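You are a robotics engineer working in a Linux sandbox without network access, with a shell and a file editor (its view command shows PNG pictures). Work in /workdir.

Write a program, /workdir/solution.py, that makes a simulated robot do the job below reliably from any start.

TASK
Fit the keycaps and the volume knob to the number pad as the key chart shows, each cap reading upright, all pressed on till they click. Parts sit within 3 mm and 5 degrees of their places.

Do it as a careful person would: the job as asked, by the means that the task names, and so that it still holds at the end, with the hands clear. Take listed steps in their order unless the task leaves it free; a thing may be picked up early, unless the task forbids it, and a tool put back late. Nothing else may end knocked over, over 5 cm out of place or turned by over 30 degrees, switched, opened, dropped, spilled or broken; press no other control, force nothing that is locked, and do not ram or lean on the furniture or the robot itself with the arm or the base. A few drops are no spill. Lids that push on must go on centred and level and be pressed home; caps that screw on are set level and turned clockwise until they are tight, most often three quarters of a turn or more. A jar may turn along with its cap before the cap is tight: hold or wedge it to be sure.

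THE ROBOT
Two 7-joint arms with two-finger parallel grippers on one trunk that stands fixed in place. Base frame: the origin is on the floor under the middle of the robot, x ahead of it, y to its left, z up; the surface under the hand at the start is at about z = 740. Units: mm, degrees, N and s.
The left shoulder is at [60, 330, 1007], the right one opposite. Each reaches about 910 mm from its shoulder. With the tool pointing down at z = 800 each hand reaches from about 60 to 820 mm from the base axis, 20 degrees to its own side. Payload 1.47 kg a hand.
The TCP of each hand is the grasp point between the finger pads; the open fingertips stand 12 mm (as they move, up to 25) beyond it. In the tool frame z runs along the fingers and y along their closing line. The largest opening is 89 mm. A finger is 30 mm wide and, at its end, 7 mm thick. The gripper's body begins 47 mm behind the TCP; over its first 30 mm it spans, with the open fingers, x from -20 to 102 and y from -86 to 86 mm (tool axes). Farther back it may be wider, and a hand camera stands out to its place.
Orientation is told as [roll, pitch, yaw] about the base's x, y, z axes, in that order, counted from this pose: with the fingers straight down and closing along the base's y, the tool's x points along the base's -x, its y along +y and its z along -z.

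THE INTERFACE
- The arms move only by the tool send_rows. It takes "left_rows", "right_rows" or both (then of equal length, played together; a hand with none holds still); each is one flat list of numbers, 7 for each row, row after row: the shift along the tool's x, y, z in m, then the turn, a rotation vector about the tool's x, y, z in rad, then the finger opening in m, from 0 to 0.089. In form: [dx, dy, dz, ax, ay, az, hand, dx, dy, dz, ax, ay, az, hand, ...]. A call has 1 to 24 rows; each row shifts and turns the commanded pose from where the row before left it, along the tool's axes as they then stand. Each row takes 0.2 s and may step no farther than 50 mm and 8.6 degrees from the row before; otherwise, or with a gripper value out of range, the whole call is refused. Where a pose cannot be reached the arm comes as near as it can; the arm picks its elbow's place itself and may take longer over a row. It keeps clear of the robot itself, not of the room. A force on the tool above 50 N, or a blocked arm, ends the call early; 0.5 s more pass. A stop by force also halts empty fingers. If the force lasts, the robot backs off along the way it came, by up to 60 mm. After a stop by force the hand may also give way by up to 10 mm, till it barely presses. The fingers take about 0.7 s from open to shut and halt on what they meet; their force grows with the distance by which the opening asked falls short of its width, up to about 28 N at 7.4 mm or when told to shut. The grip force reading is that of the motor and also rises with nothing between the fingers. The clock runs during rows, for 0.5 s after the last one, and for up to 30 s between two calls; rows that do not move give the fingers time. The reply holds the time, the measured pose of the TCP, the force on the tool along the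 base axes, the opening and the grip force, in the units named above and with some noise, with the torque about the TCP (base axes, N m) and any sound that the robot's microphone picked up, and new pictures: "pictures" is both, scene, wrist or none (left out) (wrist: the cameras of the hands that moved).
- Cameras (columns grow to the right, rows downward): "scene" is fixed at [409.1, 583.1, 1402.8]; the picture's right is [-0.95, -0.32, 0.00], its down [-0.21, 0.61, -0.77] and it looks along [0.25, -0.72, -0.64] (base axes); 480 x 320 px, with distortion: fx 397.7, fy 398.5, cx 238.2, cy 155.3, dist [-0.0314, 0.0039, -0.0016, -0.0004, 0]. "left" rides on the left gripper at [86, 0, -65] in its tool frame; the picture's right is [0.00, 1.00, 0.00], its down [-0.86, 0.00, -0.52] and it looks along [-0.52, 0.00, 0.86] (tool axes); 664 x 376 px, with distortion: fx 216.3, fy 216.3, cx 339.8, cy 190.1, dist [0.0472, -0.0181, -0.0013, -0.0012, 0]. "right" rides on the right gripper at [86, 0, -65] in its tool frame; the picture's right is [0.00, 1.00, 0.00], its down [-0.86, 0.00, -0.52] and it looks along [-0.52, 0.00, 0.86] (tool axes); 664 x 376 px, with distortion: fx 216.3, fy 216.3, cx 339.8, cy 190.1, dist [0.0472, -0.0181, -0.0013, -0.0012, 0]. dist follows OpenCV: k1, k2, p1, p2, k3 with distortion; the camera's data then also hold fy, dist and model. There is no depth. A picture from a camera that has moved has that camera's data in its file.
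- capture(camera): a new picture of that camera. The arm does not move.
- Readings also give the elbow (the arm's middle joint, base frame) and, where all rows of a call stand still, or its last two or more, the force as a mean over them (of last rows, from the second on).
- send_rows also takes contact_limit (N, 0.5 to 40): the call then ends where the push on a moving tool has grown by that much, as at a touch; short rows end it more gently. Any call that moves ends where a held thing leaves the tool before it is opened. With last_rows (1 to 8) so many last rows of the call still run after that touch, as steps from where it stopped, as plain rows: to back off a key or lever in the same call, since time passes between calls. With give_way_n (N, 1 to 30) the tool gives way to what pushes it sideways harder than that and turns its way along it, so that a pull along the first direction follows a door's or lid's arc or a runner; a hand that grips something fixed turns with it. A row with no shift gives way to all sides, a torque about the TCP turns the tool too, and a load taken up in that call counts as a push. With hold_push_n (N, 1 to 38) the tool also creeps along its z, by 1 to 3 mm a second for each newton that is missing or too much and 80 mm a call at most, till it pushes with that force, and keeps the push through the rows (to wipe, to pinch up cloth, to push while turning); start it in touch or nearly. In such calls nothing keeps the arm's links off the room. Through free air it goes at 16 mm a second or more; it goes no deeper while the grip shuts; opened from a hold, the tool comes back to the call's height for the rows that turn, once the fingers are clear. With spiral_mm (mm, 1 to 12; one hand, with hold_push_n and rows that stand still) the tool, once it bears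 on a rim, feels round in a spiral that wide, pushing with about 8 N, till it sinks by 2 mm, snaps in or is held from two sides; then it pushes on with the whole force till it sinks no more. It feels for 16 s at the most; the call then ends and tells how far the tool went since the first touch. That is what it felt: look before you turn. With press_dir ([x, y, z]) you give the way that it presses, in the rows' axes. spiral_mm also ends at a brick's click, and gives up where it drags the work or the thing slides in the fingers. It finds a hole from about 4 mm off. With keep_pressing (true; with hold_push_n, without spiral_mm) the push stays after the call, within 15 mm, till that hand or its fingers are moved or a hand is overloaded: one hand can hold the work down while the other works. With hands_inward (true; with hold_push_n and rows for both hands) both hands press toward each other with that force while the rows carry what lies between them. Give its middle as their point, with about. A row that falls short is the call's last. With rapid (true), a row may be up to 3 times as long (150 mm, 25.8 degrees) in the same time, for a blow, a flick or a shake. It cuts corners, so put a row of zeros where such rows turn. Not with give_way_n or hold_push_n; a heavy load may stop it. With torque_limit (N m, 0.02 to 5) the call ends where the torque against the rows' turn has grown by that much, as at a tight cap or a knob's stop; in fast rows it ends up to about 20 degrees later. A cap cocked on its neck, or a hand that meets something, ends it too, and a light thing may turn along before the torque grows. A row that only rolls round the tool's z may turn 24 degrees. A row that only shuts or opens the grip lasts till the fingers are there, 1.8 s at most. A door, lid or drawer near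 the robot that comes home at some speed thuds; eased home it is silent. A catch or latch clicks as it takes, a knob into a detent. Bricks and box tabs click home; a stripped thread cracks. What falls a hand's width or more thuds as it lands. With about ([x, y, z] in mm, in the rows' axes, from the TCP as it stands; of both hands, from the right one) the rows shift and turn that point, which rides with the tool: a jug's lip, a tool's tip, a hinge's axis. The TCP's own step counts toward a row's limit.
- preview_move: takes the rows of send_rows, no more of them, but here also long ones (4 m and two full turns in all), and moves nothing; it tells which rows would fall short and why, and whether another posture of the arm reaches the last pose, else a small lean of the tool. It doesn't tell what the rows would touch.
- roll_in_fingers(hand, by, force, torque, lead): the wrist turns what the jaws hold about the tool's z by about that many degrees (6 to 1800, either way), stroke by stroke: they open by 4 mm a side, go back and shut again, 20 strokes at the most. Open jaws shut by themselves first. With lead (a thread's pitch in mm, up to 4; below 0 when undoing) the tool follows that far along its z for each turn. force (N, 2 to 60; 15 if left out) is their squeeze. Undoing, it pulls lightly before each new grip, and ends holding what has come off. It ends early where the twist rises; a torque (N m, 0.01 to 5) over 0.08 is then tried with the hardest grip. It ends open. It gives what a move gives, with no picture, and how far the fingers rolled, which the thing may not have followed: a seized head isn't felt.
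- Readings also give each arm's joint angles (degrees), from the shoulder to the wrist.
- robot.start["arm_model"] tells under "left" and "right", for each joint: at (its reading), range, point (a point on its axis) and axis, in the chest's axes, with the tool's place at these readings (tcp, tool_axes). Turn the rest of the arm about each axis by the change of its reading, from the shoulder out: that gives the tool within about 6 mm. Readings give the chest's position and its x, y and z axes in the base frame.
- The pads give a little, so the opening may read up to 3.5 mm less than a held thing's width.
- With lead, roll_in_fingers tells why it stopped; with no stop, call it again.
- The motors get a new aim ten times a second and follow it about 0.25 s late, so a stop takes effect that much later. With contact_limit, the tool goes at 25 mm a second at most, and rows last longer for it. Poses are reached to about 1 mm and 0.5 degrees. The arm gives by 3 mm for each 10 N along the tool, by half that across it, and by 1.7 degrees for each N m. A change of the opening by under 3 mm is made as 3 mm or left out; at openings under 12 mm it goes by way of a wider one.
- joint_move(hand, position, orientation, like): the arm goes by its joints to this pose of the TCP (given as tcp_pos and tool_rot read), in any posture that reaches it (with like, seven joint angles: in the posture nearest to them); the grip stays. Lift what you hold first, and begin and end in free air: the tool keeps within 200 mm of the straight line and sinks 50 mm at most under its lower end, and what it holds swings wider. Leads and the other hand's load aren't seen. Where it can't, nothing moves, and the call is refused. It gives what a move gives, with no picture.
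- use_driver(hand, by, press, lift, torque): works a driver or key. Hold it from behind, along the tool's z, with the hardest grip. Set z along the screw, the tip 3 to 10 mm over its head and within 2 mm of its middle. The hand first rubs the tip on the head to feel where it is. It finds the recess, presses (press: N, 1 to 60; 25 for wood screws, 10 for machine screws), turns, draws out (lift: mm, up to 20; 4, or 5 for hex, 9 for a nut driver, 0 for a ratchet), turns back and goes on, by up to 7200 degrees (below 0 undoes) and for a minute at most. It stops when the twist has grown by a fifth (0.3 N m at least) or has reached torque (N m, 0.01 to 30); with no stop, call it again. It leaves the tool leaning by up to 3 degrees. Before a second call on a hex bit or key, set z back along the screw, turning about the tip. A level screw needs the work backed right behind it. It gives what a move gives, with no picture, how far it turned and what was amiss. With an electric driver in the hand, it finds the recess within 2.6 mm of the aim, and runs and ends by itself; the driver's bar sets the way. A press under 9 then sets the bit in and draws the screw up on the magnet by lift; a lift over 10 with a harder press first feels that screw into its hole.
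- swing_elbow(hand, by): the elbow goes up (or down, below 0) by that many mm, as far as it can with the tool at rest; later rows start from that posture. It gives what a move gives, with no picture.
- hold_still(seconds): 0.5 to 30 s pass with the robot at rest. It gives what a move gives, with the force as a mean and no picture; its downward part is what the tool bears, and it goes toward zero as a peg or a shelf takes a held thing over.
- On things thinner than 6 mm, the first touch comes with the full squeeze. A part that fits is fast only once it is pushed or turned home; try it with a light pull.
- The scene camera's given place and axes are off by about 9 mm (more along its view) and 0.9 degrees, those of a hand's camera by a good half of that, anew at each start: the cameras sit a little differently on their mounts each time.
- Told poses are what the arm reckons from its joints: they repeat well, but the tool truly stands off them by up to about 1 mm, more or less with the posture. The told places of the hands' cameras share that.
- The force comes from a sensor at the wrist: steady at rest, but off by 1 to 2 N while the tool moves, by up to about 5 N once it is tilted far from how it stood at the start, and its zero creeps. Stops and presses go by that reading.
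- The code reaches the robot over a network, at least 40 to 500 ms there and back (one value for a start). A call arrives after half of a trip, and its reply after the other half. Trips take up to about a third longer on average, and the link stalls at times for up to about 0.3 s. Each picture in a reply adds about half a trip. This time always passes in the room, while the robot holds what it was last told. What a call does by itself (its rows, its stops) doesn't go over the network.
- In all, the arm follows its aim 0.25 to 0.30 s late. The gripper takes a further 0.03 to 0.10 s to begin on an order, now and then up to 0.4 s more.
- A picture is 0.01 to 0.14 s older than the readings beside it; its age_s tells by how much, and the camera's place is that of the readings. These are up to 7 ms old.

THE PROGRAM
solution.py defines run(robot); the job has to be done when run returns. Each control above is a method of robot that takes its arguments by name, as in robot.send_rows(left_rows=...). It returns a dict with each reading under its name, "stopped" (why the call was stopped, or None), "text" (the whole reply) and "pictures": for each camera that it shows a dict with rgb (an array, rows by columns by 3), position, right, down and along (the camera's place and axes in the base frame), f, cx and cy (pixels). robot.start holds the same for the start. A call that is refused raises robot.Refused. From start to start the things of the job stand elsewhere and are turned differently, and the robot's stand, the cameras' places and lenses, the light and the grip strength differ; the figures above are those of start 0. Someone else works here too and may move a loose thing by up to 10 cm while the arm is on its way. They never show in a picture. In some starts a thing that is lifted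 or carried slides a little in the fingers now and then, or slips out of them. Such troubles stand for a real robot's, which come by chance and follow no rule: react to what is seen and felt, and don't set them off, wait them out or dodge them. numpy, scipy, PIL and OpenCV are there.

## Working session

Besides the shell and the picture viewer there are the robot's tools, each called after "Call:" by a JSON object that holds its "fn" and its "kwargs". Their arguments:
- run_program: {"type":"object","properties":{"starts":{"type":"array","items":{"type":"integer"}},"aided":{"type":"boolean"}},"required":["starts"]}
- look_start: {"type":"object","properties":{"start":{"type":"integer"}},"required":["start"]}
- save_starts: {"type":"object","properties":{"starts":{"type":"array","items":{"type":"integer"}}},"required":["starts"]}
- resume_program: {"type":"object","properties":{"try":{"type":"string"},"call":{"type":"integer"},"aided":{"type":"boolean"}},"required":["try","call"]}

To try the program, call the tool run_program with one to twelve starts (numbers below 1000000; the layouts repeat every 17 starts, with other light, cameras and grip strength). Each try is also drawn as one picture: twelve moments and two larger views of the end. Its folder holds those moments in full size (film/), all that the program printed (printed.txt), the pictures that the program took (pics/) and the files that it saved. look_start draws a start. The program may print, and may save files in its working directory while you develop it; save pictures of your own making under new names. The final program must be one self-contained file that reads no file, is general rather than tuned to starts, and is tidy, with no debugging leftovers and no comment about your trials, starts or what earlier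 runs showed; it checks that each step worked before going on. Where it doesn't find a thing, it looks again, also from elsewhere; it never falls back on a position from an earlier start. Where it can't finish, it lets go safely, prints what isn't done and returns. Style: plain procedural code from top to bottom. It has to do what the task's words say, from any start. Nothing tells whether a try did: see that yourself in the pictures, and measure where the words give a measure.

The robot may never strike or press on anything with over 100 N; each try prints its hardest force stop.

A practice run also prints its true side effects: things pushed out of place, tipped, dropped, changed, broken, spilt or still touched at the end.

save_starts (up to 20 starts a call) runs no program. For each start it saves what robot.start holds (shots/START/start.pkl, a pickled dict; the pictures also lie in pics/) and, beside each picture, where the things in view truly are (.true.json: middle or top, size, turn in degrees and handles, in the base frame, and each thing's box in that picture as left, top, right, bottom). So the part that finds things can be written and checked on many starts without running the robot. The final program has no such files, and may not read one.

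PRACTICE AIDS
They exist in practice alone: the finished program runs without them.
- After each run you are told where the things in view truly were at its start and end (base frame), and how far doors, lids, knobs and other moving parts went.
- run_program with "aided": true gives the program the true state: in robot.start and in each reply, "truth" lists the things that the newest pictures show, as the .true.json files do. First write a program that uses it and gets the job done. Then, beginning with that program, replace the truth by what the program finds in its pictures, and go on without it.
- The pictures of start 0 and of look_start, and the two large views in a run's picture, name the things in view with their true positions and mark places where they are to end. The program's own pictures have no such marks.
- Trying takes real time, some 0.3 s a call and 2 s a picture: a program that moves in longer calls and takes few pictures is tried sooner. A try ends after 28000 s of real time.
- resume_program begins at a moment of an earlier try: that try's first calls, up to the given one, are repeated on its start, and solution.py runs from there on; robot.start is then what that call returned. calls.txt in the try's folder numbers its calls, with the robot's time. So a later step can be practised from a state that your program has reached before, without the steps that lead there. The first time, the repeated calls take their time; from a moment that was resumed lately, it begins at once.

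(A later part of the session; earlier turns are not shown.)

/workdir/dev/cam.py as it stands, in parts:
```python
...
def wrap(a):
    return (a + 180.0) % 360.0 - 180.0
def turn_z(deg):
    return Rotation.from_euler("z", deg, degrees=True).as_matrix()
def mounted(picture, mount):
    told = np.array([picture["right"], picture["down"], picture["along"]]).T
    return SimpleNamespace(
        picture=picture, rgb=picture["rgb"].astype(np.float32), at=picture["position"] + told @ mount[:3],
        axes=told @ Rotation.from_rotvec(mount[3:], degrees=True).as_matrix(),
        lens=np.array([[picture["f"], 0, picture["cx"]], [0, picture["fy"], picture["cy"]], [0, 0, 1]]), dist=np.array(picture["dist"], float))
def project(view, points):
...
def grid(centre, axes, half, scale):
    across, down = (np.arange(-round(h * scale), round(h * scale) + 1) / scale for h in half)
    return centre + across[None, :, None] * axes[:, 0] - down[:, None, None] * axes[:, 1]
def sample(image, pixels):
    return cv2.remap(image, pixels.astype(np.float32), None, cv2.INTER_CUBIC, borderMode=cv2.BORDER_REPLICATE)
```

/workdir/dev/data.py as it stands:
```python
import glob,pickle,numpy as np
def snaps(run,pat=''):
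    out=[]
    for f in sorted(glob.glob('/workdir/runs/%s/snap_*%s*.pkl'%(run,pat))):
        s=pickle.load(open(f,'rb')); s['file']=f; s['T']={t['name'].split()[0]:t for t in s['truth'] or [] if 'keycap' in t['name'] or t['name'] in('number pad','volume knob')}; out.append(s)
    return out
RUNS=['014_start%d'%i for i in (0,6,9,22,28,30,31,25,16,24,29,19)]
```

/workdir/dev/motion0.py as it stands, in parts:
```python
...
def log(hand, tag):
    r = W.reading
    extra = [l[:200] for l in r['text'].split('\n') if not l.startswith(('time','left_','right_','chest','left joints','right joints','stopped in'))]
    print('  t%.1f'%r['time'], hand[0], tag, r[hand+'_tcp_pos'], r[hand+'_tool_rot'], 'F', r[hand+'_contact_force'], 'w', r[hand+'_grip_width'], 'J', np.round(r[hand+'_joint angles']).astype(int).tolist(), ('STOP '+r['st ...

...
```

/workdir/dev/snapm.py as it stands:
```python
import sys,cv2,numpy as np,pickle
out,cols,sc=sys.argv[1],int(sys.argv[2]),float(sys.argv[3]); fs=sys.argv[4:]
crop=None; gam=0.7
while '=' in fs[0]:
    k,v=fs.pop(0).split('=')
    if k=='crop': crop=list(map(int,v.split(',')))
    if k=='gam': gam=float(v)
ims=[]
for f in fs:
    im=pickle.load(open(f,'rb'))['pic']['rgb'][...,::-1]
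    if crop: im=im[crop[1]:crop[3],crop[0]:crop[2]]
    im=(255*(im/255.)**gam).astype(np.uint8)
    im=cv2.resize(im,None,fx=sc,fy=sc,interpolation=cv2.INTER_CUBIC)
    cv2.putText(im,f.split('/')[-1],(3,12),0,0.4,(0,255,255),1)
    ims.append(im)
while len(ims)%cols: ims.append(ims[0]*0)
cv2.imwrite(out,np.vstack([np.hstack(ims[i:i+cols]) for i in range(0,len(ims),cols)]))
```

View /workdir/v/a.png

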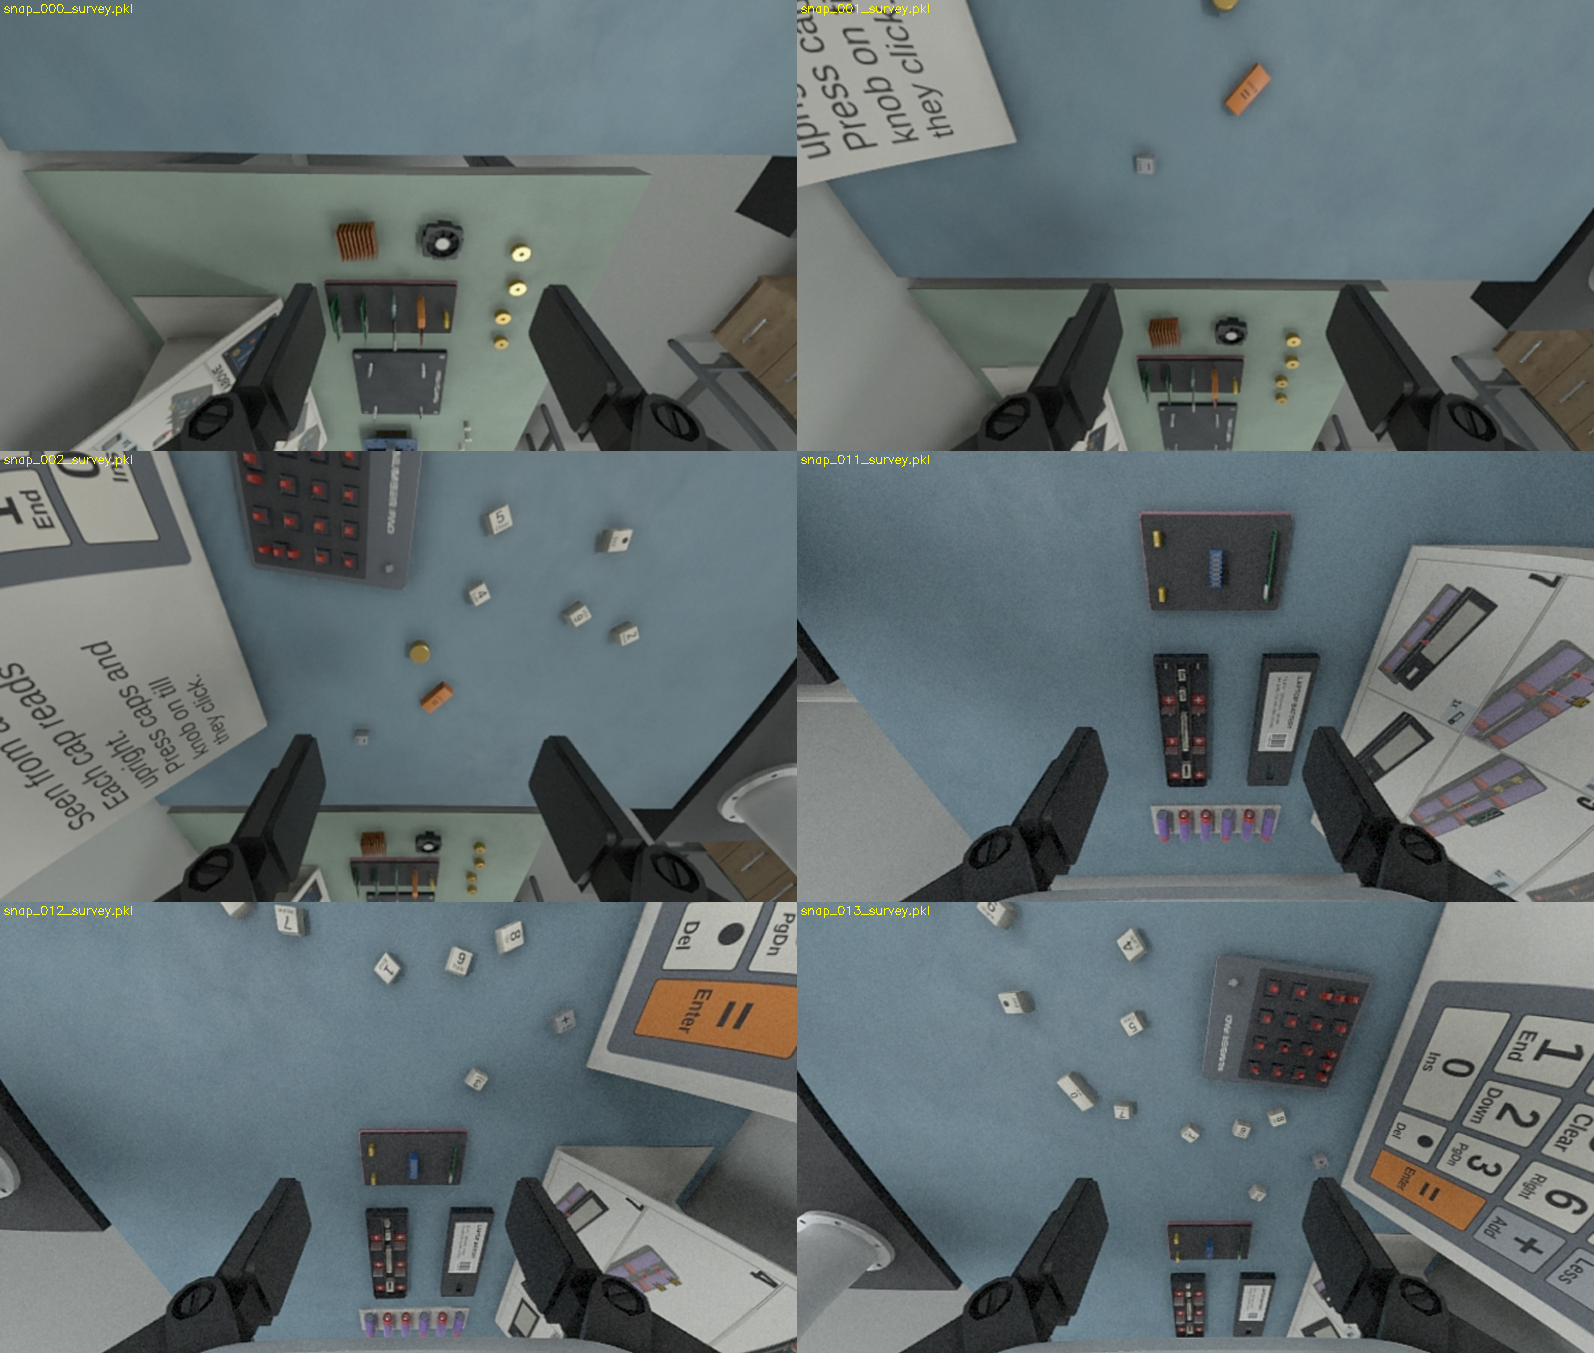

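```bash
cd /workdir; cat > dev/tp1.py <<'EOF'
import sys,os,glob,pickle; sys.path.insert(0,'/workdir/dev')
from cam import *; from data import *
np.set_printoptions(precision=2,suppress=True,linewidth=200)
def tints(view):
    light=np.log(cv2.GaussianBlur(view.rgb,(0,0),0.9)+4)
    t=np.dstack([light[...,2]-light[...,0],light[...,1]-(light[...,0]+light[...,2])/2,light.mean(2)])
    up=t[:210:3,::3].reshape(-1,3)
    blue=np.percentile(up[:,0],80)
    return t-np.median(up[abs(up[:,0]-blue)<0.1],0)
ALL=RUNS+['008_start1','010_start18','010_start21']
M={}
for r in ALL:
    S=[s for s in snaps(r) if any(k in s['file'] for k in('survey','cal','view_','pre_','_pad'))]
    for h in ('left','right'):
        obs=[]
        for s in S:
            if s['hand']!=h: continue
            v=mounted(s['pic'],np.zeros(6)); t=tints(v)
            n,l,st,ce=cv2.connectedComponentsWithStats((t[...,0]<-0.17).astype(np.uint8))
            for nme,T in s['T'].items():
                if nme=='number' or T['foot_top_z'][0]>741: continue
                P=np.r_[T['centre'][:2],745.5]; u=project(v,P)
                if not(25<u[0]<640 and 25<u[1]<195): continue
                d=np.linalg.norm(P-v.at)
                if d>330: continue
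                j=np.linalg.norm(ce[1:]-u,axis=1).argmin()+1
                a=st[j,4]*(d/216)**2
                if np.linalg.norm(ce[j]-u)<15 and 150<a<2500: obs.append((v.picture,P,ce[j]))
        def res(m):
            vs={}
            for p,_,_ in obs:
                if id(p) not in vs: vs[id(p)]=mounted(dict(p,rgb=np.zeros(1)),m)
            return np.r_[np.concatenate([project(vs[id(p)],P)-u for p,P,u in obs]),m[:3]/5,m[3:]/0.5]
        if len(obs)<8: continue
        o=least_squares(res,np.zeros(6),loss='soft_l1',f_scale=.7)
        M[r,h]=o.x; print(r,h,len(obs),o.x,np.median(abs(o.fun)))
pickle.dump(M,open('dev/mounts0.pkl','wb'))
EOF
time python dev/tp1.py
```

```text
014_start0 left 22 [-8.49 -0.33  1.25 -0.29  0.01 -0.2 ] 0.36689646246887975
014_start0 right 43 [-1.21  5.21 -5.34  0.54  0.59 -0.  ] 0.60672701609451
014_start6 left 22 [-0.17 -0.95  1.55 -0.59 -0.05 -0.05] 1.3977130572805834
014_start6 right 45 [ 2.81 -1.98  4.36  0.81 -0.   -0.37] 0.4028979258418559
014_start9 left 21 [ 3.67  3.23  6.88 -0.02 -0.13 -0.03] 0.46688673996757046
014_start9 right 49 [-1.44 -0.81 -1.74 -0.77 -0.15 -0.08] 0.4755636272301871
014_start22 left 17 [-3.56  3.33 -5.15 -0.41 -0.04 -0.04] 0.49116697766434214
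014_start22 right 35 [-0.81  6.39 -1.01 -0.01  0.1  -0.06] 0.3945432300888001
014_start28 left 49 [ 0.53 -2.7   0.1  -0.56 -0.11 -0.22] 0.7418251673303473
014_start28 right 15 [-0.21 -3.74 -1.95  0.1   0.61  0.05] 0.7038174420075481
014_start30 left 22 [-2.56  5.47  4.41 -0.58 -0.12 -0.05] 0.35908384663486004
014_start30 right 26 [ 0.56 -1.74  5.69  0.19 -0.22 -0.23] 0.7279368528446497
014_start31 left 18 [  1.09   6.27 -10.63  -0.08  -0.46  -0.35] 0.6818900506456489
014_start31 right 32 [ 3.07 -1.5  -3.39  0.04  0.27  0.31] 0.5688258096966763
014_start25 left 23 [ 2.93  0.65 -2.07  0.01 -0.28  0.8 ] 0.6144783089507204
014_start25 right 33 [ 1.72 -2.42  4.64 -0.08  0.09 -0.49] 0.5274012913392525
014_start16 left 16 [ 1.72 -0.51 -5.43  0.36 -0.73  0.13] 0.4285969897280282
014_start16 right 35 [ 1.08 -3.27  1.16 -0.08  0.09 -0.1 ] 0.4381979381998349
014_start24 left 14 [-3.88 -2.55 -2.99  1.4   0.32  0.28] 0.5770235825584841
014_start24 right 38 [-0.25 -1.17 -4.62 -0.58  0.26  0.12] 0.7858133717699545
014_start29 left 24 [ 0.41  2.82 -1.06 -0.04  0.41  0.06] 0.6663968882728426
014_start29 right 53 [-4.38  0.8  -0.   -0.13  0.5   0.03] 0.6304710602786088
014_start19 left 31 [ 2.59  1.77  0.92 -0.16  0.01 -0.08] 1.0746168852781182
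014_start19 right 36 [-1.29  0.52  6.01  0.02 -0.09 -0.18] 0.4808031629568035
008_start1 left 54 [-1.89  0.81 -2.96 -0.08  0.62 -0.24] 1.1590648833175408
008_start1 right 9 [-0.67  0.81  6.07 -0.1   0.23 -0.06] 0.488825518250932
010_start18 left 52 [ 1.56 -5.14  5.14  1.04  0.3   0.02] 0.7305106284104141
010_start18 right 10 [ 2.42  3.4  -6.72 -0.07  0.22  0.33] 0.666255731891974
010_start21 left 34 [ 1.19  2.24 -4.93 -0.55 -0.48 -0.11] 0.7207489749045095
010_start21 right 30 [ 2.68  4.4  -7.75  0.03 -0.34 -0.74] 0.4758762759556987
real	0m6.990s
user	0m5.409s
sys	0m0.773s
```

```bash
cd /workdir; cat > dev/tp2.py <<'EOF'
import sys,os,glob,pickle; sys.path.insert(0,'/workdir/dev')
from cam import *; from data import *
M=pickle.load(open('dev/mounts0.pkl','rb'))
NAMES='seven eight nine minus four five six plus one two three enter zero point'.split()
P={n:[] for n in NAMES}
for (r,h),m in M.items():
    for s in snaps(r):
        if s['hand']!=h or not any(k in s['file'] for k in('cal','view_','pre_','_pad')): continue
        v=mounted(s['pic'],m)
        for n,T in s['T'].items():
            if n not in P or T['foot_top_z'][0]>741: continue
            c=np.r_[T['centre'][:2],752]; u=project(v,c); d=np.linalg.norm(c-v.at)
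            if not(25<u[0]<640 and 25<u[1]<195) or d>190: continue
            P[n].append((d,r,h,sample(v.rgb,project(v,grid(c,turn_z(T['yaw']),(12,12),4)))))
rows=[]
for n in NAMES:
    print(n,len(P[n]))
    L=sorted(P[n],key=lambda a:a[0]); L=[L[i][3] for i in np.linspace(0,len(L)-1,16).astype(int)]
    rows.append(np.hstack(L))
cv2.imwrite('v/a.png',(255*(np.vstack(rows).clip(0,255)/255)**.7)[...,::-1])
EOF
time python dev/tp2.py | tr '\n' ' '
```

```text
seven 22 eight 24 nine 44 minus 47 four 38 five 31 six 23 plus 36 one 14 two 30 three 26 enter 43 zero 22 point 29 [ WARN:0@1.103] global loadsave.cpp:1063 imwrite_ Unsupported depth image for selected encoder is fallbacked to CV_8U.

real	0m1.503s
user	0m1.255s
sys	0m0.241s
```

View /workdir/v/a.png

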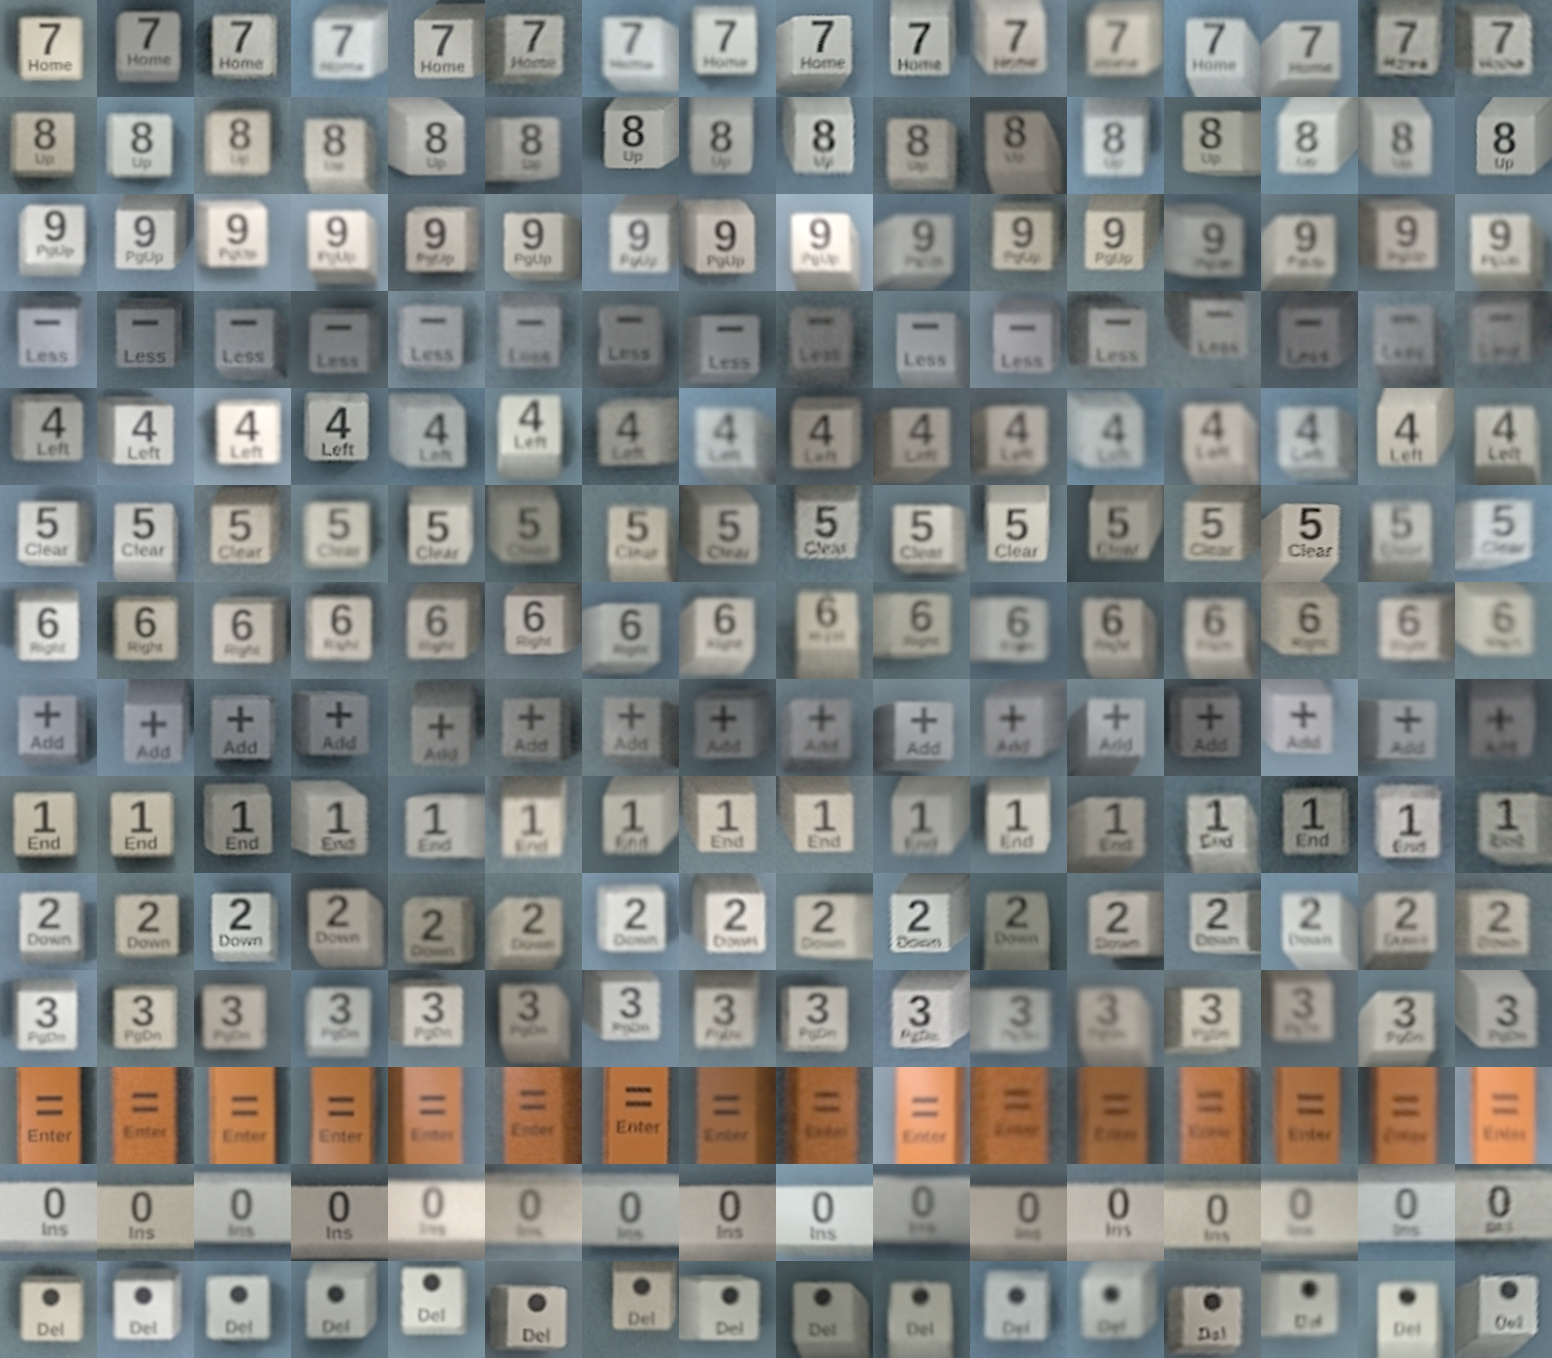

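```bash
cd /workdir; python dev/snapm.py v/a.png 5 1.3 crop=220,60,460,330 runs/010_start18/snap_*_{enter,six,plus,volume}.pkl; python - <<'EOF'
import sys; sys.path.insert(0,'dev')
from data import *
import glob
print(len(glob.glob('runs/010_start18/snap*')),len(glob.glob('runs/010_start21/snap*')))
EOF
```

```text
66 48
```

View /workdir/v/a.png

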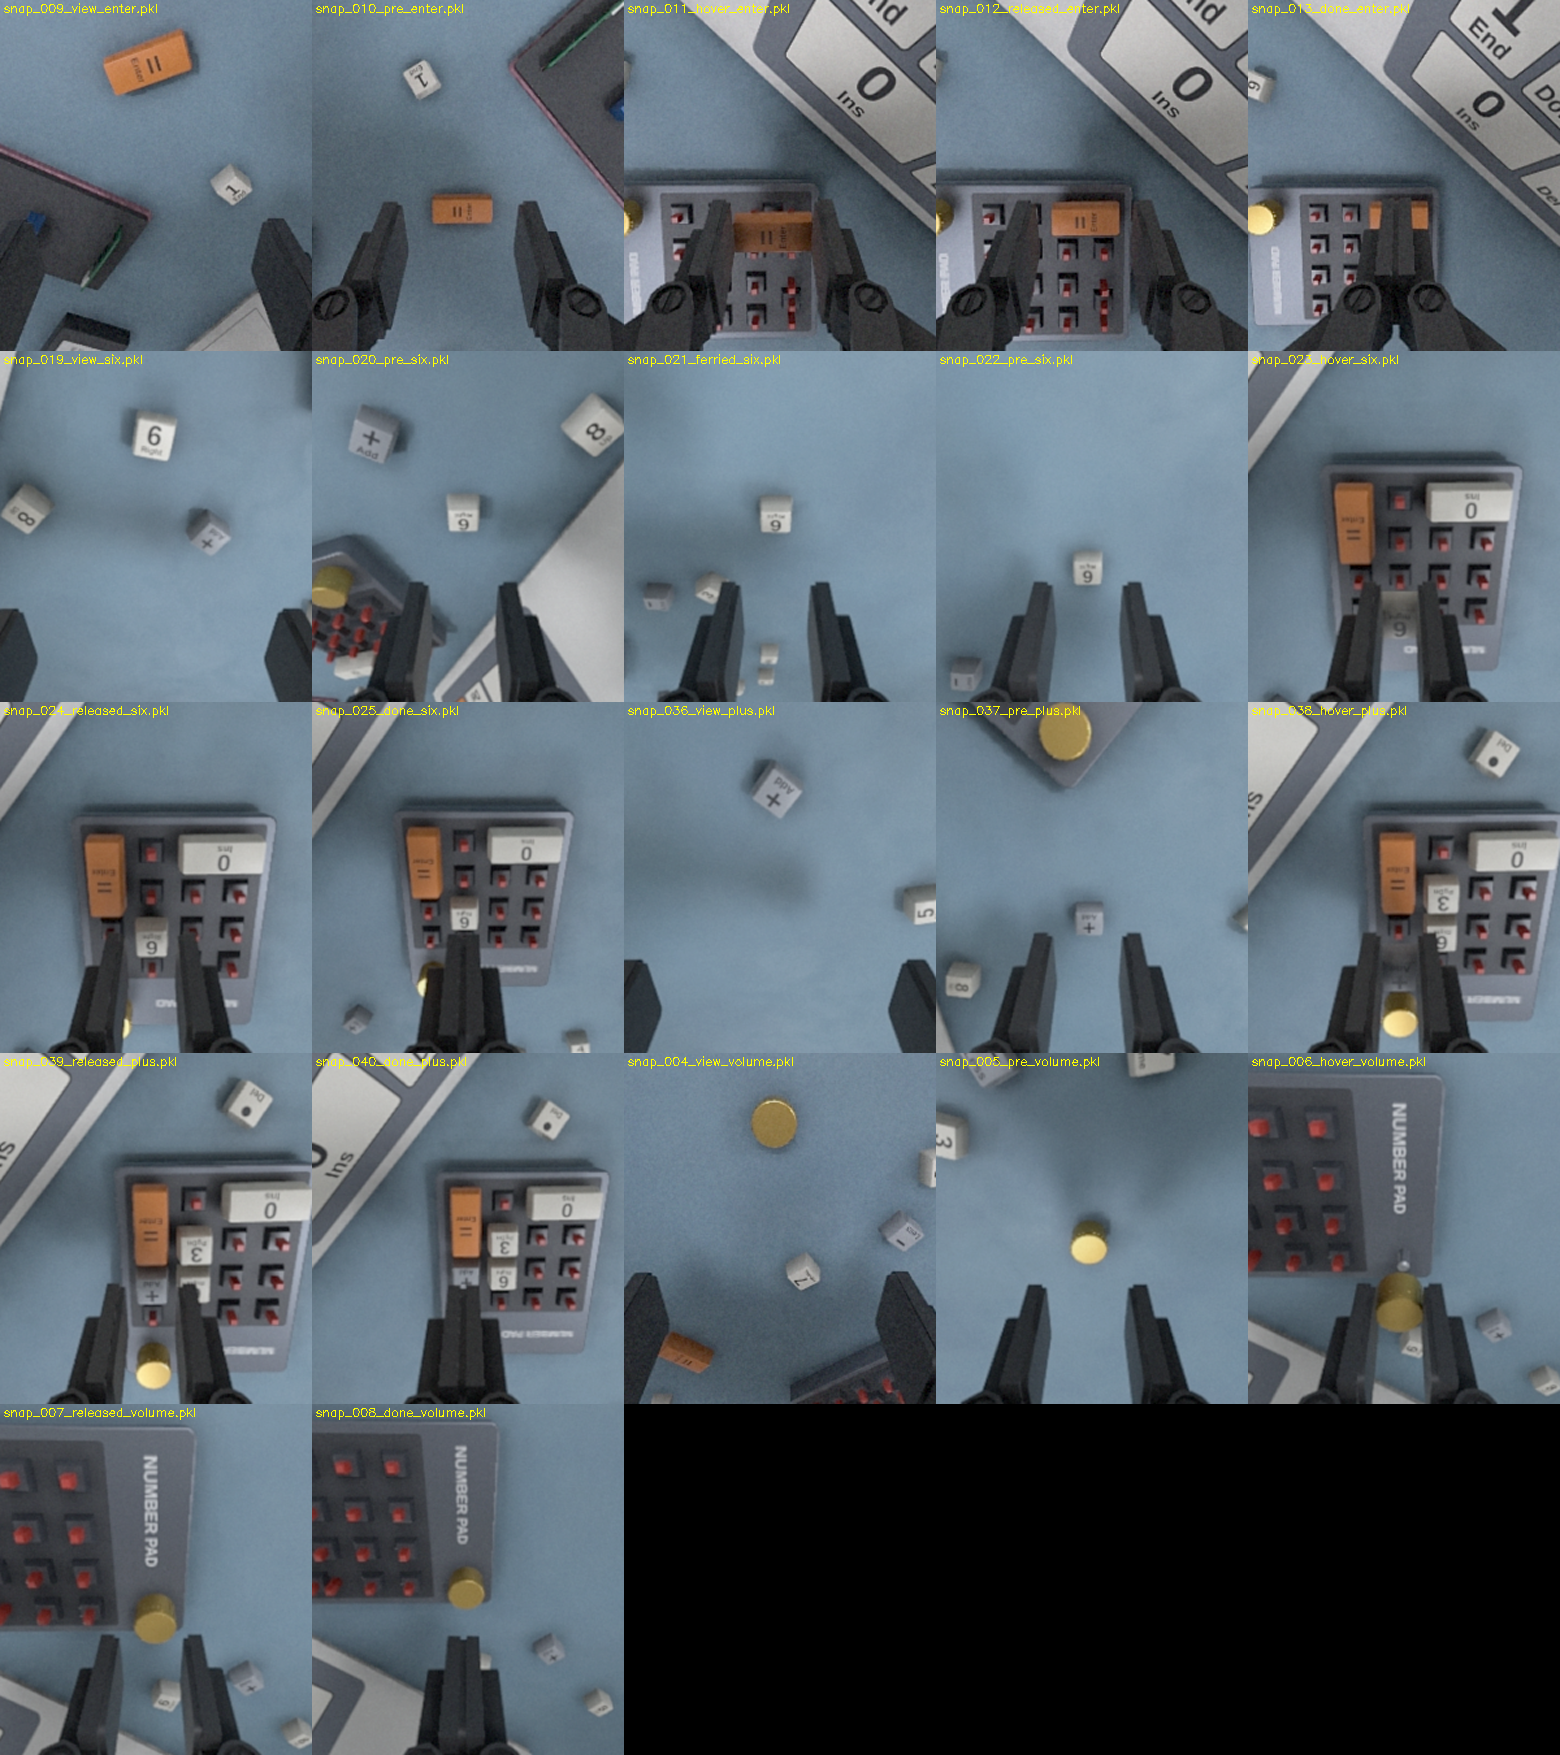

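```bash
cd /workdir; cat > dev/match.py <<'EOF'
from cam import *
SCALE = 2.0
def face(view, centre, axes, half):
    return sample(view.grey, project(view, grid(centre, axes, half, SCALE)))
def half_of(pattern):
    return (np.array(pattern.shape[::-1]) - 1) / 2 / SCALE
def settle(view, pattern, centre, axes):
    half = half_of(pattern)
    x, y = np.moveaxis(grid(np.zeros(3), np.eye(3), half, SCALE), -1, 0)[:2]
    soft = cv2.GaussianBlur(pattern, (0, 0), 0.7)
    dy, dx = np.gradient(soft, -1 / SCALE, 1 / SCALE)
    basis = np.stack([soft, -dx, -dy, y * dx - x * dy, pattern - soft, np.ones_like(x), x, y], -1).reshape(-1, 8)
    solve = np.linalg.pinv(basis)
    for _ in range(8):
        patch = face(view, centre, axes, half).ravel()
        a = solve @ patch
        if a[0] <= 0:
            return 0.0, centre, axes
        step = np.clip(a[1:4] / a[0], [-0.6, -0.6, -0.08], [0.6, 0.6, 0.08])
        centre, axes = centre + axes[:, :2] @ step[:2], axes @ turn_z(np.degrees(step[2]))
    flat = patch - basis[:, 5:] @ np.linalg.lstsq(basis[:, 5:], patch, rcond=None)[0]
    return np.sqrt(max(0, 1 - np.sum((patch - basis @ a) ** 2) / np.sum(flat ** 2))), centre, axes
def yaw_of(axes): return np.degrees(np.arctan2(axes[1,0],axes[0,0]))
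def view_of(pic,m):
    v=mounted(pic,m); v.grey=v.rgb.mean(2); return v
EOF
cat > dev/tp3.py <<'EOF'
import sys,os,glob,pickle; sys.path.insert(0,'/workdir/dev')
from match import *; from data import *
np.set_printoptions(precision=2,suppress=True,linewidth=200)
M=pickle.load(open('dev/mounts0.pkl','rb'))
NAMES='seven eight nine minus four five six plus one two three enter zero point'.split()
SN={}
for (r,h) in M:
    SN[r,h]=[s for s in snaps(r) if s['hand']==h and any(k in s['file'] for k in('cal','view_','pre_','_pad'))]
def items(k):
    for s in SN[k]:
        v=view_of(s['pic'],M[k])
        for n,T in s['T'].items():
            if n not in NAMES or T['foot_top_z'][0]>741: continue
            c=np.r_[T['centre'][:2],752]; u=project(v,c); d=np.linalg.norm(c-v.at)
            if 25<u[0]<640 and 20<u[1]<200 and d<220: yield v,n,c,turn_z(T['yaw']),d
H=(6.5,6.5)
def norm(p): return p/np.percentile(p,80)
TP={}
acc={n:[] for n in NAMES}
for k in M:
    for v,n,c,A,d in items(k): acc[n].append(norm(face(v,c,A,H)))
TP={n:np.mean(acc[n],0).astype(np.float32) for n in NAMES}
for it in range(6):
    acc={n:[] for n in NAMES}; sc=[]; err=[]; ye=[]
    for k in M:
        obs=[]
        for v,n,c,A,d in items(k):
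            m=cv2.matchTemplate(face(v,c,A,(9.5,9.5)),TP[n],cv2.TM_CCOEFF_NORMED); j,i=cv2.minMaxLoc(m)[3]
            s,c2,A2=settle(v,TP[n],c+A@[(j-6)/2,(6-i)/2,0],A)
            sc.append(s)
            if s>0.6:
                obs.append((v.picture,c,project(v,c2)))
                ye.append(wrap(yaw_of(A2)-yaw_of(A))); err.append((n,A.T@(c2-c),ye[-1]))
                if d<180: acc[n].append((v,c2,A2,d))
        def res(m):
            vs={id(p):mounted(dict(p,rgb=np.zeros(1)),m) for p,_,_ in obs}
            return np.r_[np.concatenate([project(vs[id(p)],P)-u for p,P,u in obs]),m[:3]/10,m[3:]/1]
        M[k]=least_squares(res,M[k],loss='soft_l1',f_scale=.5).x
    for n in NAMES:
        off=np.median([e for m,e,_ in err if m==n],0); y=np.median([e for m,_,e in err if m==n])
        ps=[norm(face(v,c-A@off,A@turn_z(-y),H)) for v,c,A,d in acc[n]]
        w=np.array([np.abs(cv2.Laplacian(cv2.GaussianBlur(p,(0,0),.7),cv2.CV_32F)).mean() for p in ps])**3
        TP[n]=np.average(ps,0,weights=w).astype(np.float32)
    E=np.array([e for _,e,_ in err])
    print(it,np.percentile(sc,[1,5,50]),'err rms',E.std(0),np.percentile(np.linalg.norm(E,axis=1),[50,95,100]),'yaw',np.std(ye),np.abs(ye).max())
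pickle.dump((M,TP),open('dev/mounts1.pkl','wb'))
for k in M: print(k,M[k])
cv2.imwrite('v/a.png',cv2.resize(np.hstack([TP[n] for n in NAMES])*220,None,fx=4,fy=4,interpolation=cv2.INTER_NEAREST).clip(0,255).astype(np.uint8))
EOF
time python dev/tp3.py
```

```text
0 [0.78 0.83 0.91] err rms [0.84 0.87 0.  ] [0.82 2.36 5.11] yaw 1.332249356385459 4.61255811608487
1 [0.94 0.95 0.98] err rms [0.71 0.71 0.  ] [0.67 2.   3.47] yaw 0.7047004867214196 3.166368088491396
2 [0.93 0.95 0.98] err rms [0.7  0.71 0.  ] [0.68 1.96 3.62] yaw 0.6262464532865047 3.5812690022462164
3 [0.93 0.95 0.98] err rms [0.7 0.7 0. ] [0.68 1.94 3.36] yaw 0.6339808900601791 3.4330116523697427
4 [0.93 0.95 0.98] err rms [0.7 0.7 0. ] [0.7  1.91 3.5 ] yaw 0.6459872907109498 3.331041136121712
5 [0.93 0.95 0.98] err rms [0.7 0.7 0. ] [0.68 1.98 3.37] yaw 0.6146636001017267 2.749983390631485
('014_start0', 'left') [-8.19 -0.48  0.97 -0.26 -0.05 -0.22]
('014_start0', 'right') [-1.34  3.86 -6.03  0.12  0.57 -0.02]
('014_start6', 'left') [-2.95  0.53  0.82 -0.13  0.62 -0.34]
('014_start6', 'right') [ 1.69 -2.38  4.41  0.78  0.46 -0.33]
('014_start9', 'left') [ 3.97  4.69  7.17  0.52 -0.18 -0.1 ]
('014_start9', 'right') [-2.13 -0.76 -2.49 -0.7   0.04 -0.04]
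('014_start22', 'left') [-3.1   4.37 -4.76 -0.04 -0.25 -0.04]
('014_start22', 'right') [-1.41  6.72 -1.61  0.21  0.38 -0.25]
('014_start28', 'left') [ 0.68 -1.39 -0.22 -0.01 -0.18 -0.18]
('014_start28', 'right') [-1.15 -3.74 -3.01  0.11  0.95  0.1 ]
('014_start30', 'left') [-3.28  5.87  4.28 -0.38  0.02  0.11]
('014_start30', 'right') [ 0.36 -3.16  4.74 -0.33 -0.03 -0.08]
('014_start31', 'left') [  0.51   7.85 -10.11   0.62  -0.28  -0.06]
('014_start31', 'right') [ 2.76 -1.56 -4.27  0.02  0.26  0.4 ]
('014_start25', 'left') [ 4.22 -2.19 -3.25 -1.05 -0.71  0.83]
('014_start25', 'right') [ 1.14 -2.49  4.54 -0.09  0.23 -0.32]
('014_start16', 'left') [ 0.71 -0.4  -7.64  0.26 -0.26  0.38]
('014_start16', 'right') [ 1.03 -3.79  0.54 -0.19  0.1  -0.09]
('014_start24', 'left') [-1.02 -9.4  -6.01 -0.87 -0.82  0.62]
('014_start24', 'right') [ 0.4   0.28 -5.43 -0.05  0.07  0.08]
('014_start29', 'left') [-0.84  2.66 -0.8   0.07  0.75  0.22]
('014_start29', 'right') [-4.28  1.15 -0.52  0.09  0.44 -0.03]
('014_start19', 'left') [ 2.02  3.32  1.11  0.58  0.32 -0.12]
('014_start19', 'right') [-1.02  0.66  5.34  0.16 -0.2  -0.27]
('008_start1', 'left') [-0.32  2.09 -4.74  0.37 -0.09 -0.47]
('008_start1', 'right') [-0.32  0.72  6.37 -0.02  0.18 -0.16]
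('010_start18', 'left') [ 2.25 -5.32  4.94  1.23  0.07  0.03]
('010_start18', 'right') [ 1.75  6.69 -6.09  1.08  0.85  0.14]
('010_start21', 'left') [ 1.18  2.67 -5.3  -0.26 -0.4   0.04]
('010_start21', 'right') [ 2.79  6.   -8.22  0.77 -0.28 -0.89]
real	0m24.523s
user	0m21.069s
sys	0m3.252s
```

View /workdir/v/a.png

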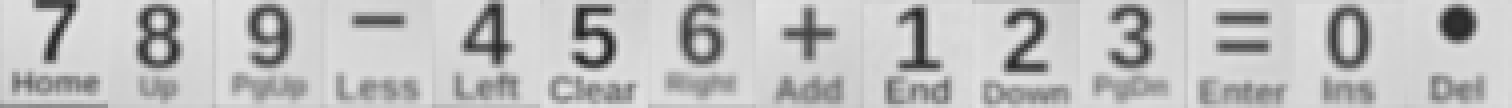

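```bash
cd /workdir; cat > dev/tp4.py <<'EOF'
exec(open('/workdir/dev/tp3.py').read().split("H=(6.5")[0])
M,TP=pickle.load(open('dev/mounts1.pkl','rb'))
import match
print(SN['014_start0','right'][0]['T']['seven'] if 'seven' in SN['014_start0','right'][0]['T'] else list(SN['014_start0','right'][0]['T'].values())[0])
big={n:[] for n in NAMES}; edge={n:[] for n in NAMES}
for k in M:
    out=[]
    for v,n,c,A,d in items(k):
        m=cv2.matchTemplate(face(v,c,A,(9.5,9.5)),TP[n],cv2.TM_CCOEFF_NORMED); j,i=cv2.minMaxLoc(m)[3]
        s,c2,A2=settle(v,TP[n],c+A@[(j-6)/2,(6-i)/2,0],A)
        out.append((n,(c2-c)[:2]))
        hf=(22,11) if n=='zero' else (11,22) if n=='enter' else (11,11)
        p=sample(v.rgb,project(v,grid(c2,A2,hf,6))); p=p/np.median(p[p.shape[0]//2-30:p.shape[0]//2+30,p.shape[1]//2-30:p.shape[1]//2+30].reshape(-1,3),0)
        if d<190: big[n].append(p); edge[n].append(np.sqrt((cv2.Sobel(p,-1,1,0)**2+cv2.Sobel(p,-1,0,1)**2).sum(2)))
    if k in[('014_start0','right'),('014_start6','left'),('008_start1','left')]:
        for n in NAMES:
            e=[np.round(e,1).tolist() for m,e in out if m==n]
            if e: print(k,n,e[:8])
def pad(p): return cv2.copyMakeBorder(p,(265-p.shape[0])//2,(265-p.shape[0])//2,0,0,0)
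cv2.imwrite('v/a.png',np.vstack([np.hstack([pad(np.mean(big[n],0).mean(2)*200) for n in NAMES]),np.hstack([pad(np.mean(edge[n],0)*300) for n in NAMES])]).clip(0,255).astype(np.uint8))
EOF
time python dev/tp4.py
```

```text
{'name': 'seven keycap', 'centre': [502.0, -108.0, 746.0], 'size': [17.0, 17.0, 12.0], 'yaw': 176.0, 'tilt': 0, 'foot_top_z': [740.0, 752.0]}
('014_start0', 'right') seven [[-0.0, 0.1], [0.4, 0.0], [0.7, 0.4], [0.6, -0.3], [0.5, -0.1]]
('014_start0', 'right') eight [[0.4, -1.6]]
('014_start0', 'right') nine [[-0.1, -0.8], [-0.4, -1.3]]
('014_start0', 'right') five [[-0.1, -0.7], [0.1, -0.6], [0.3, -0.9], [-0.4, -1.1]]
('014_start0', 'right') one [[-0.6, -1.0], [0.2, -0.8], [0.2, -1.2], [-0.2, -1.7]]
('014_start0', 'right') zero [[-0.4, -1.2], [0.1, -0.7], [-0.2, -1.4], [-0.2, -1.2]]
('014_start0', 'right') point [[-0.3, -0.6]]
('014_start6', 'left') five [[1.5, -1.3], [0.3, -0.9]]
('014_start6', 'left') three [[3.1, -1.8], [0.9, -0.6], [0.1, -0.4], [0.8, -0.8]]
('014_start6', 'left') enter [[1.9, -0.2]]
('014_start6', 'left') zero [[0.8, -1.5]]
('014_start6', 'left') point [[2.0, -1.8]]
('008_start1', 'left') seven [[-0.7, -0.9]]
('008_start1', 'left') eight [[-0.4, -1.1]]
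('008_start1', 'left') nine [[1.0, -0.6], [0.3, -1.9], [-0.6, -0.6], [0.5, -1.2], [0.9, -0.4], [0.6, -1.6]]
('008_start1', 'left') minus [[-0.1, -1.4], [-0.3, -1.7], [0.5, -0.8], [-0.8, -1.1]]
('008_start1', 'left') four [[0.3, -0.4], [-0.2, -1.5]]
('008_start1', 'left') five [[1.0, 0.1], [-1.1, -0.4], [0.1, -0.1], [0.8, -1.3], [-0.5, -1.1]]
('008_start1', 'left') six [[-0.3, -0.2], [-0.2, -2.4]]
('008_start1', 'left') plus [[-0.1, 0.0], [0.1, -2.4], [-0.6, -0.6], [0.1, -0.4]]
('008_start1', 'left') two [[0.3, -0.8], [-0.4, -2.1], [0.3, -0.5]]
('008_start1', 'left') three [[-0.1, -0.9], [-0.1, -0.3]]
('008_start1', 'left') enter [[-1.2, -1.5]]
('008_start1', 'left') zero [[2.0, -1.3], [-0.5, -1.3], [-0.5, -1.9], [-0.5, -1.3]]
('008_start1', 'left') point [[0.1, -1.9], [0.3, 0.4], [0.9, -0.6], [-0.6, -0.8], [0.6, -1.4], [0.7, -0.9], [0.2, -2.0], [-0.7, -0.7]]
real	0m4.913s
user	0m4.327s
sys	0m0.426s
```

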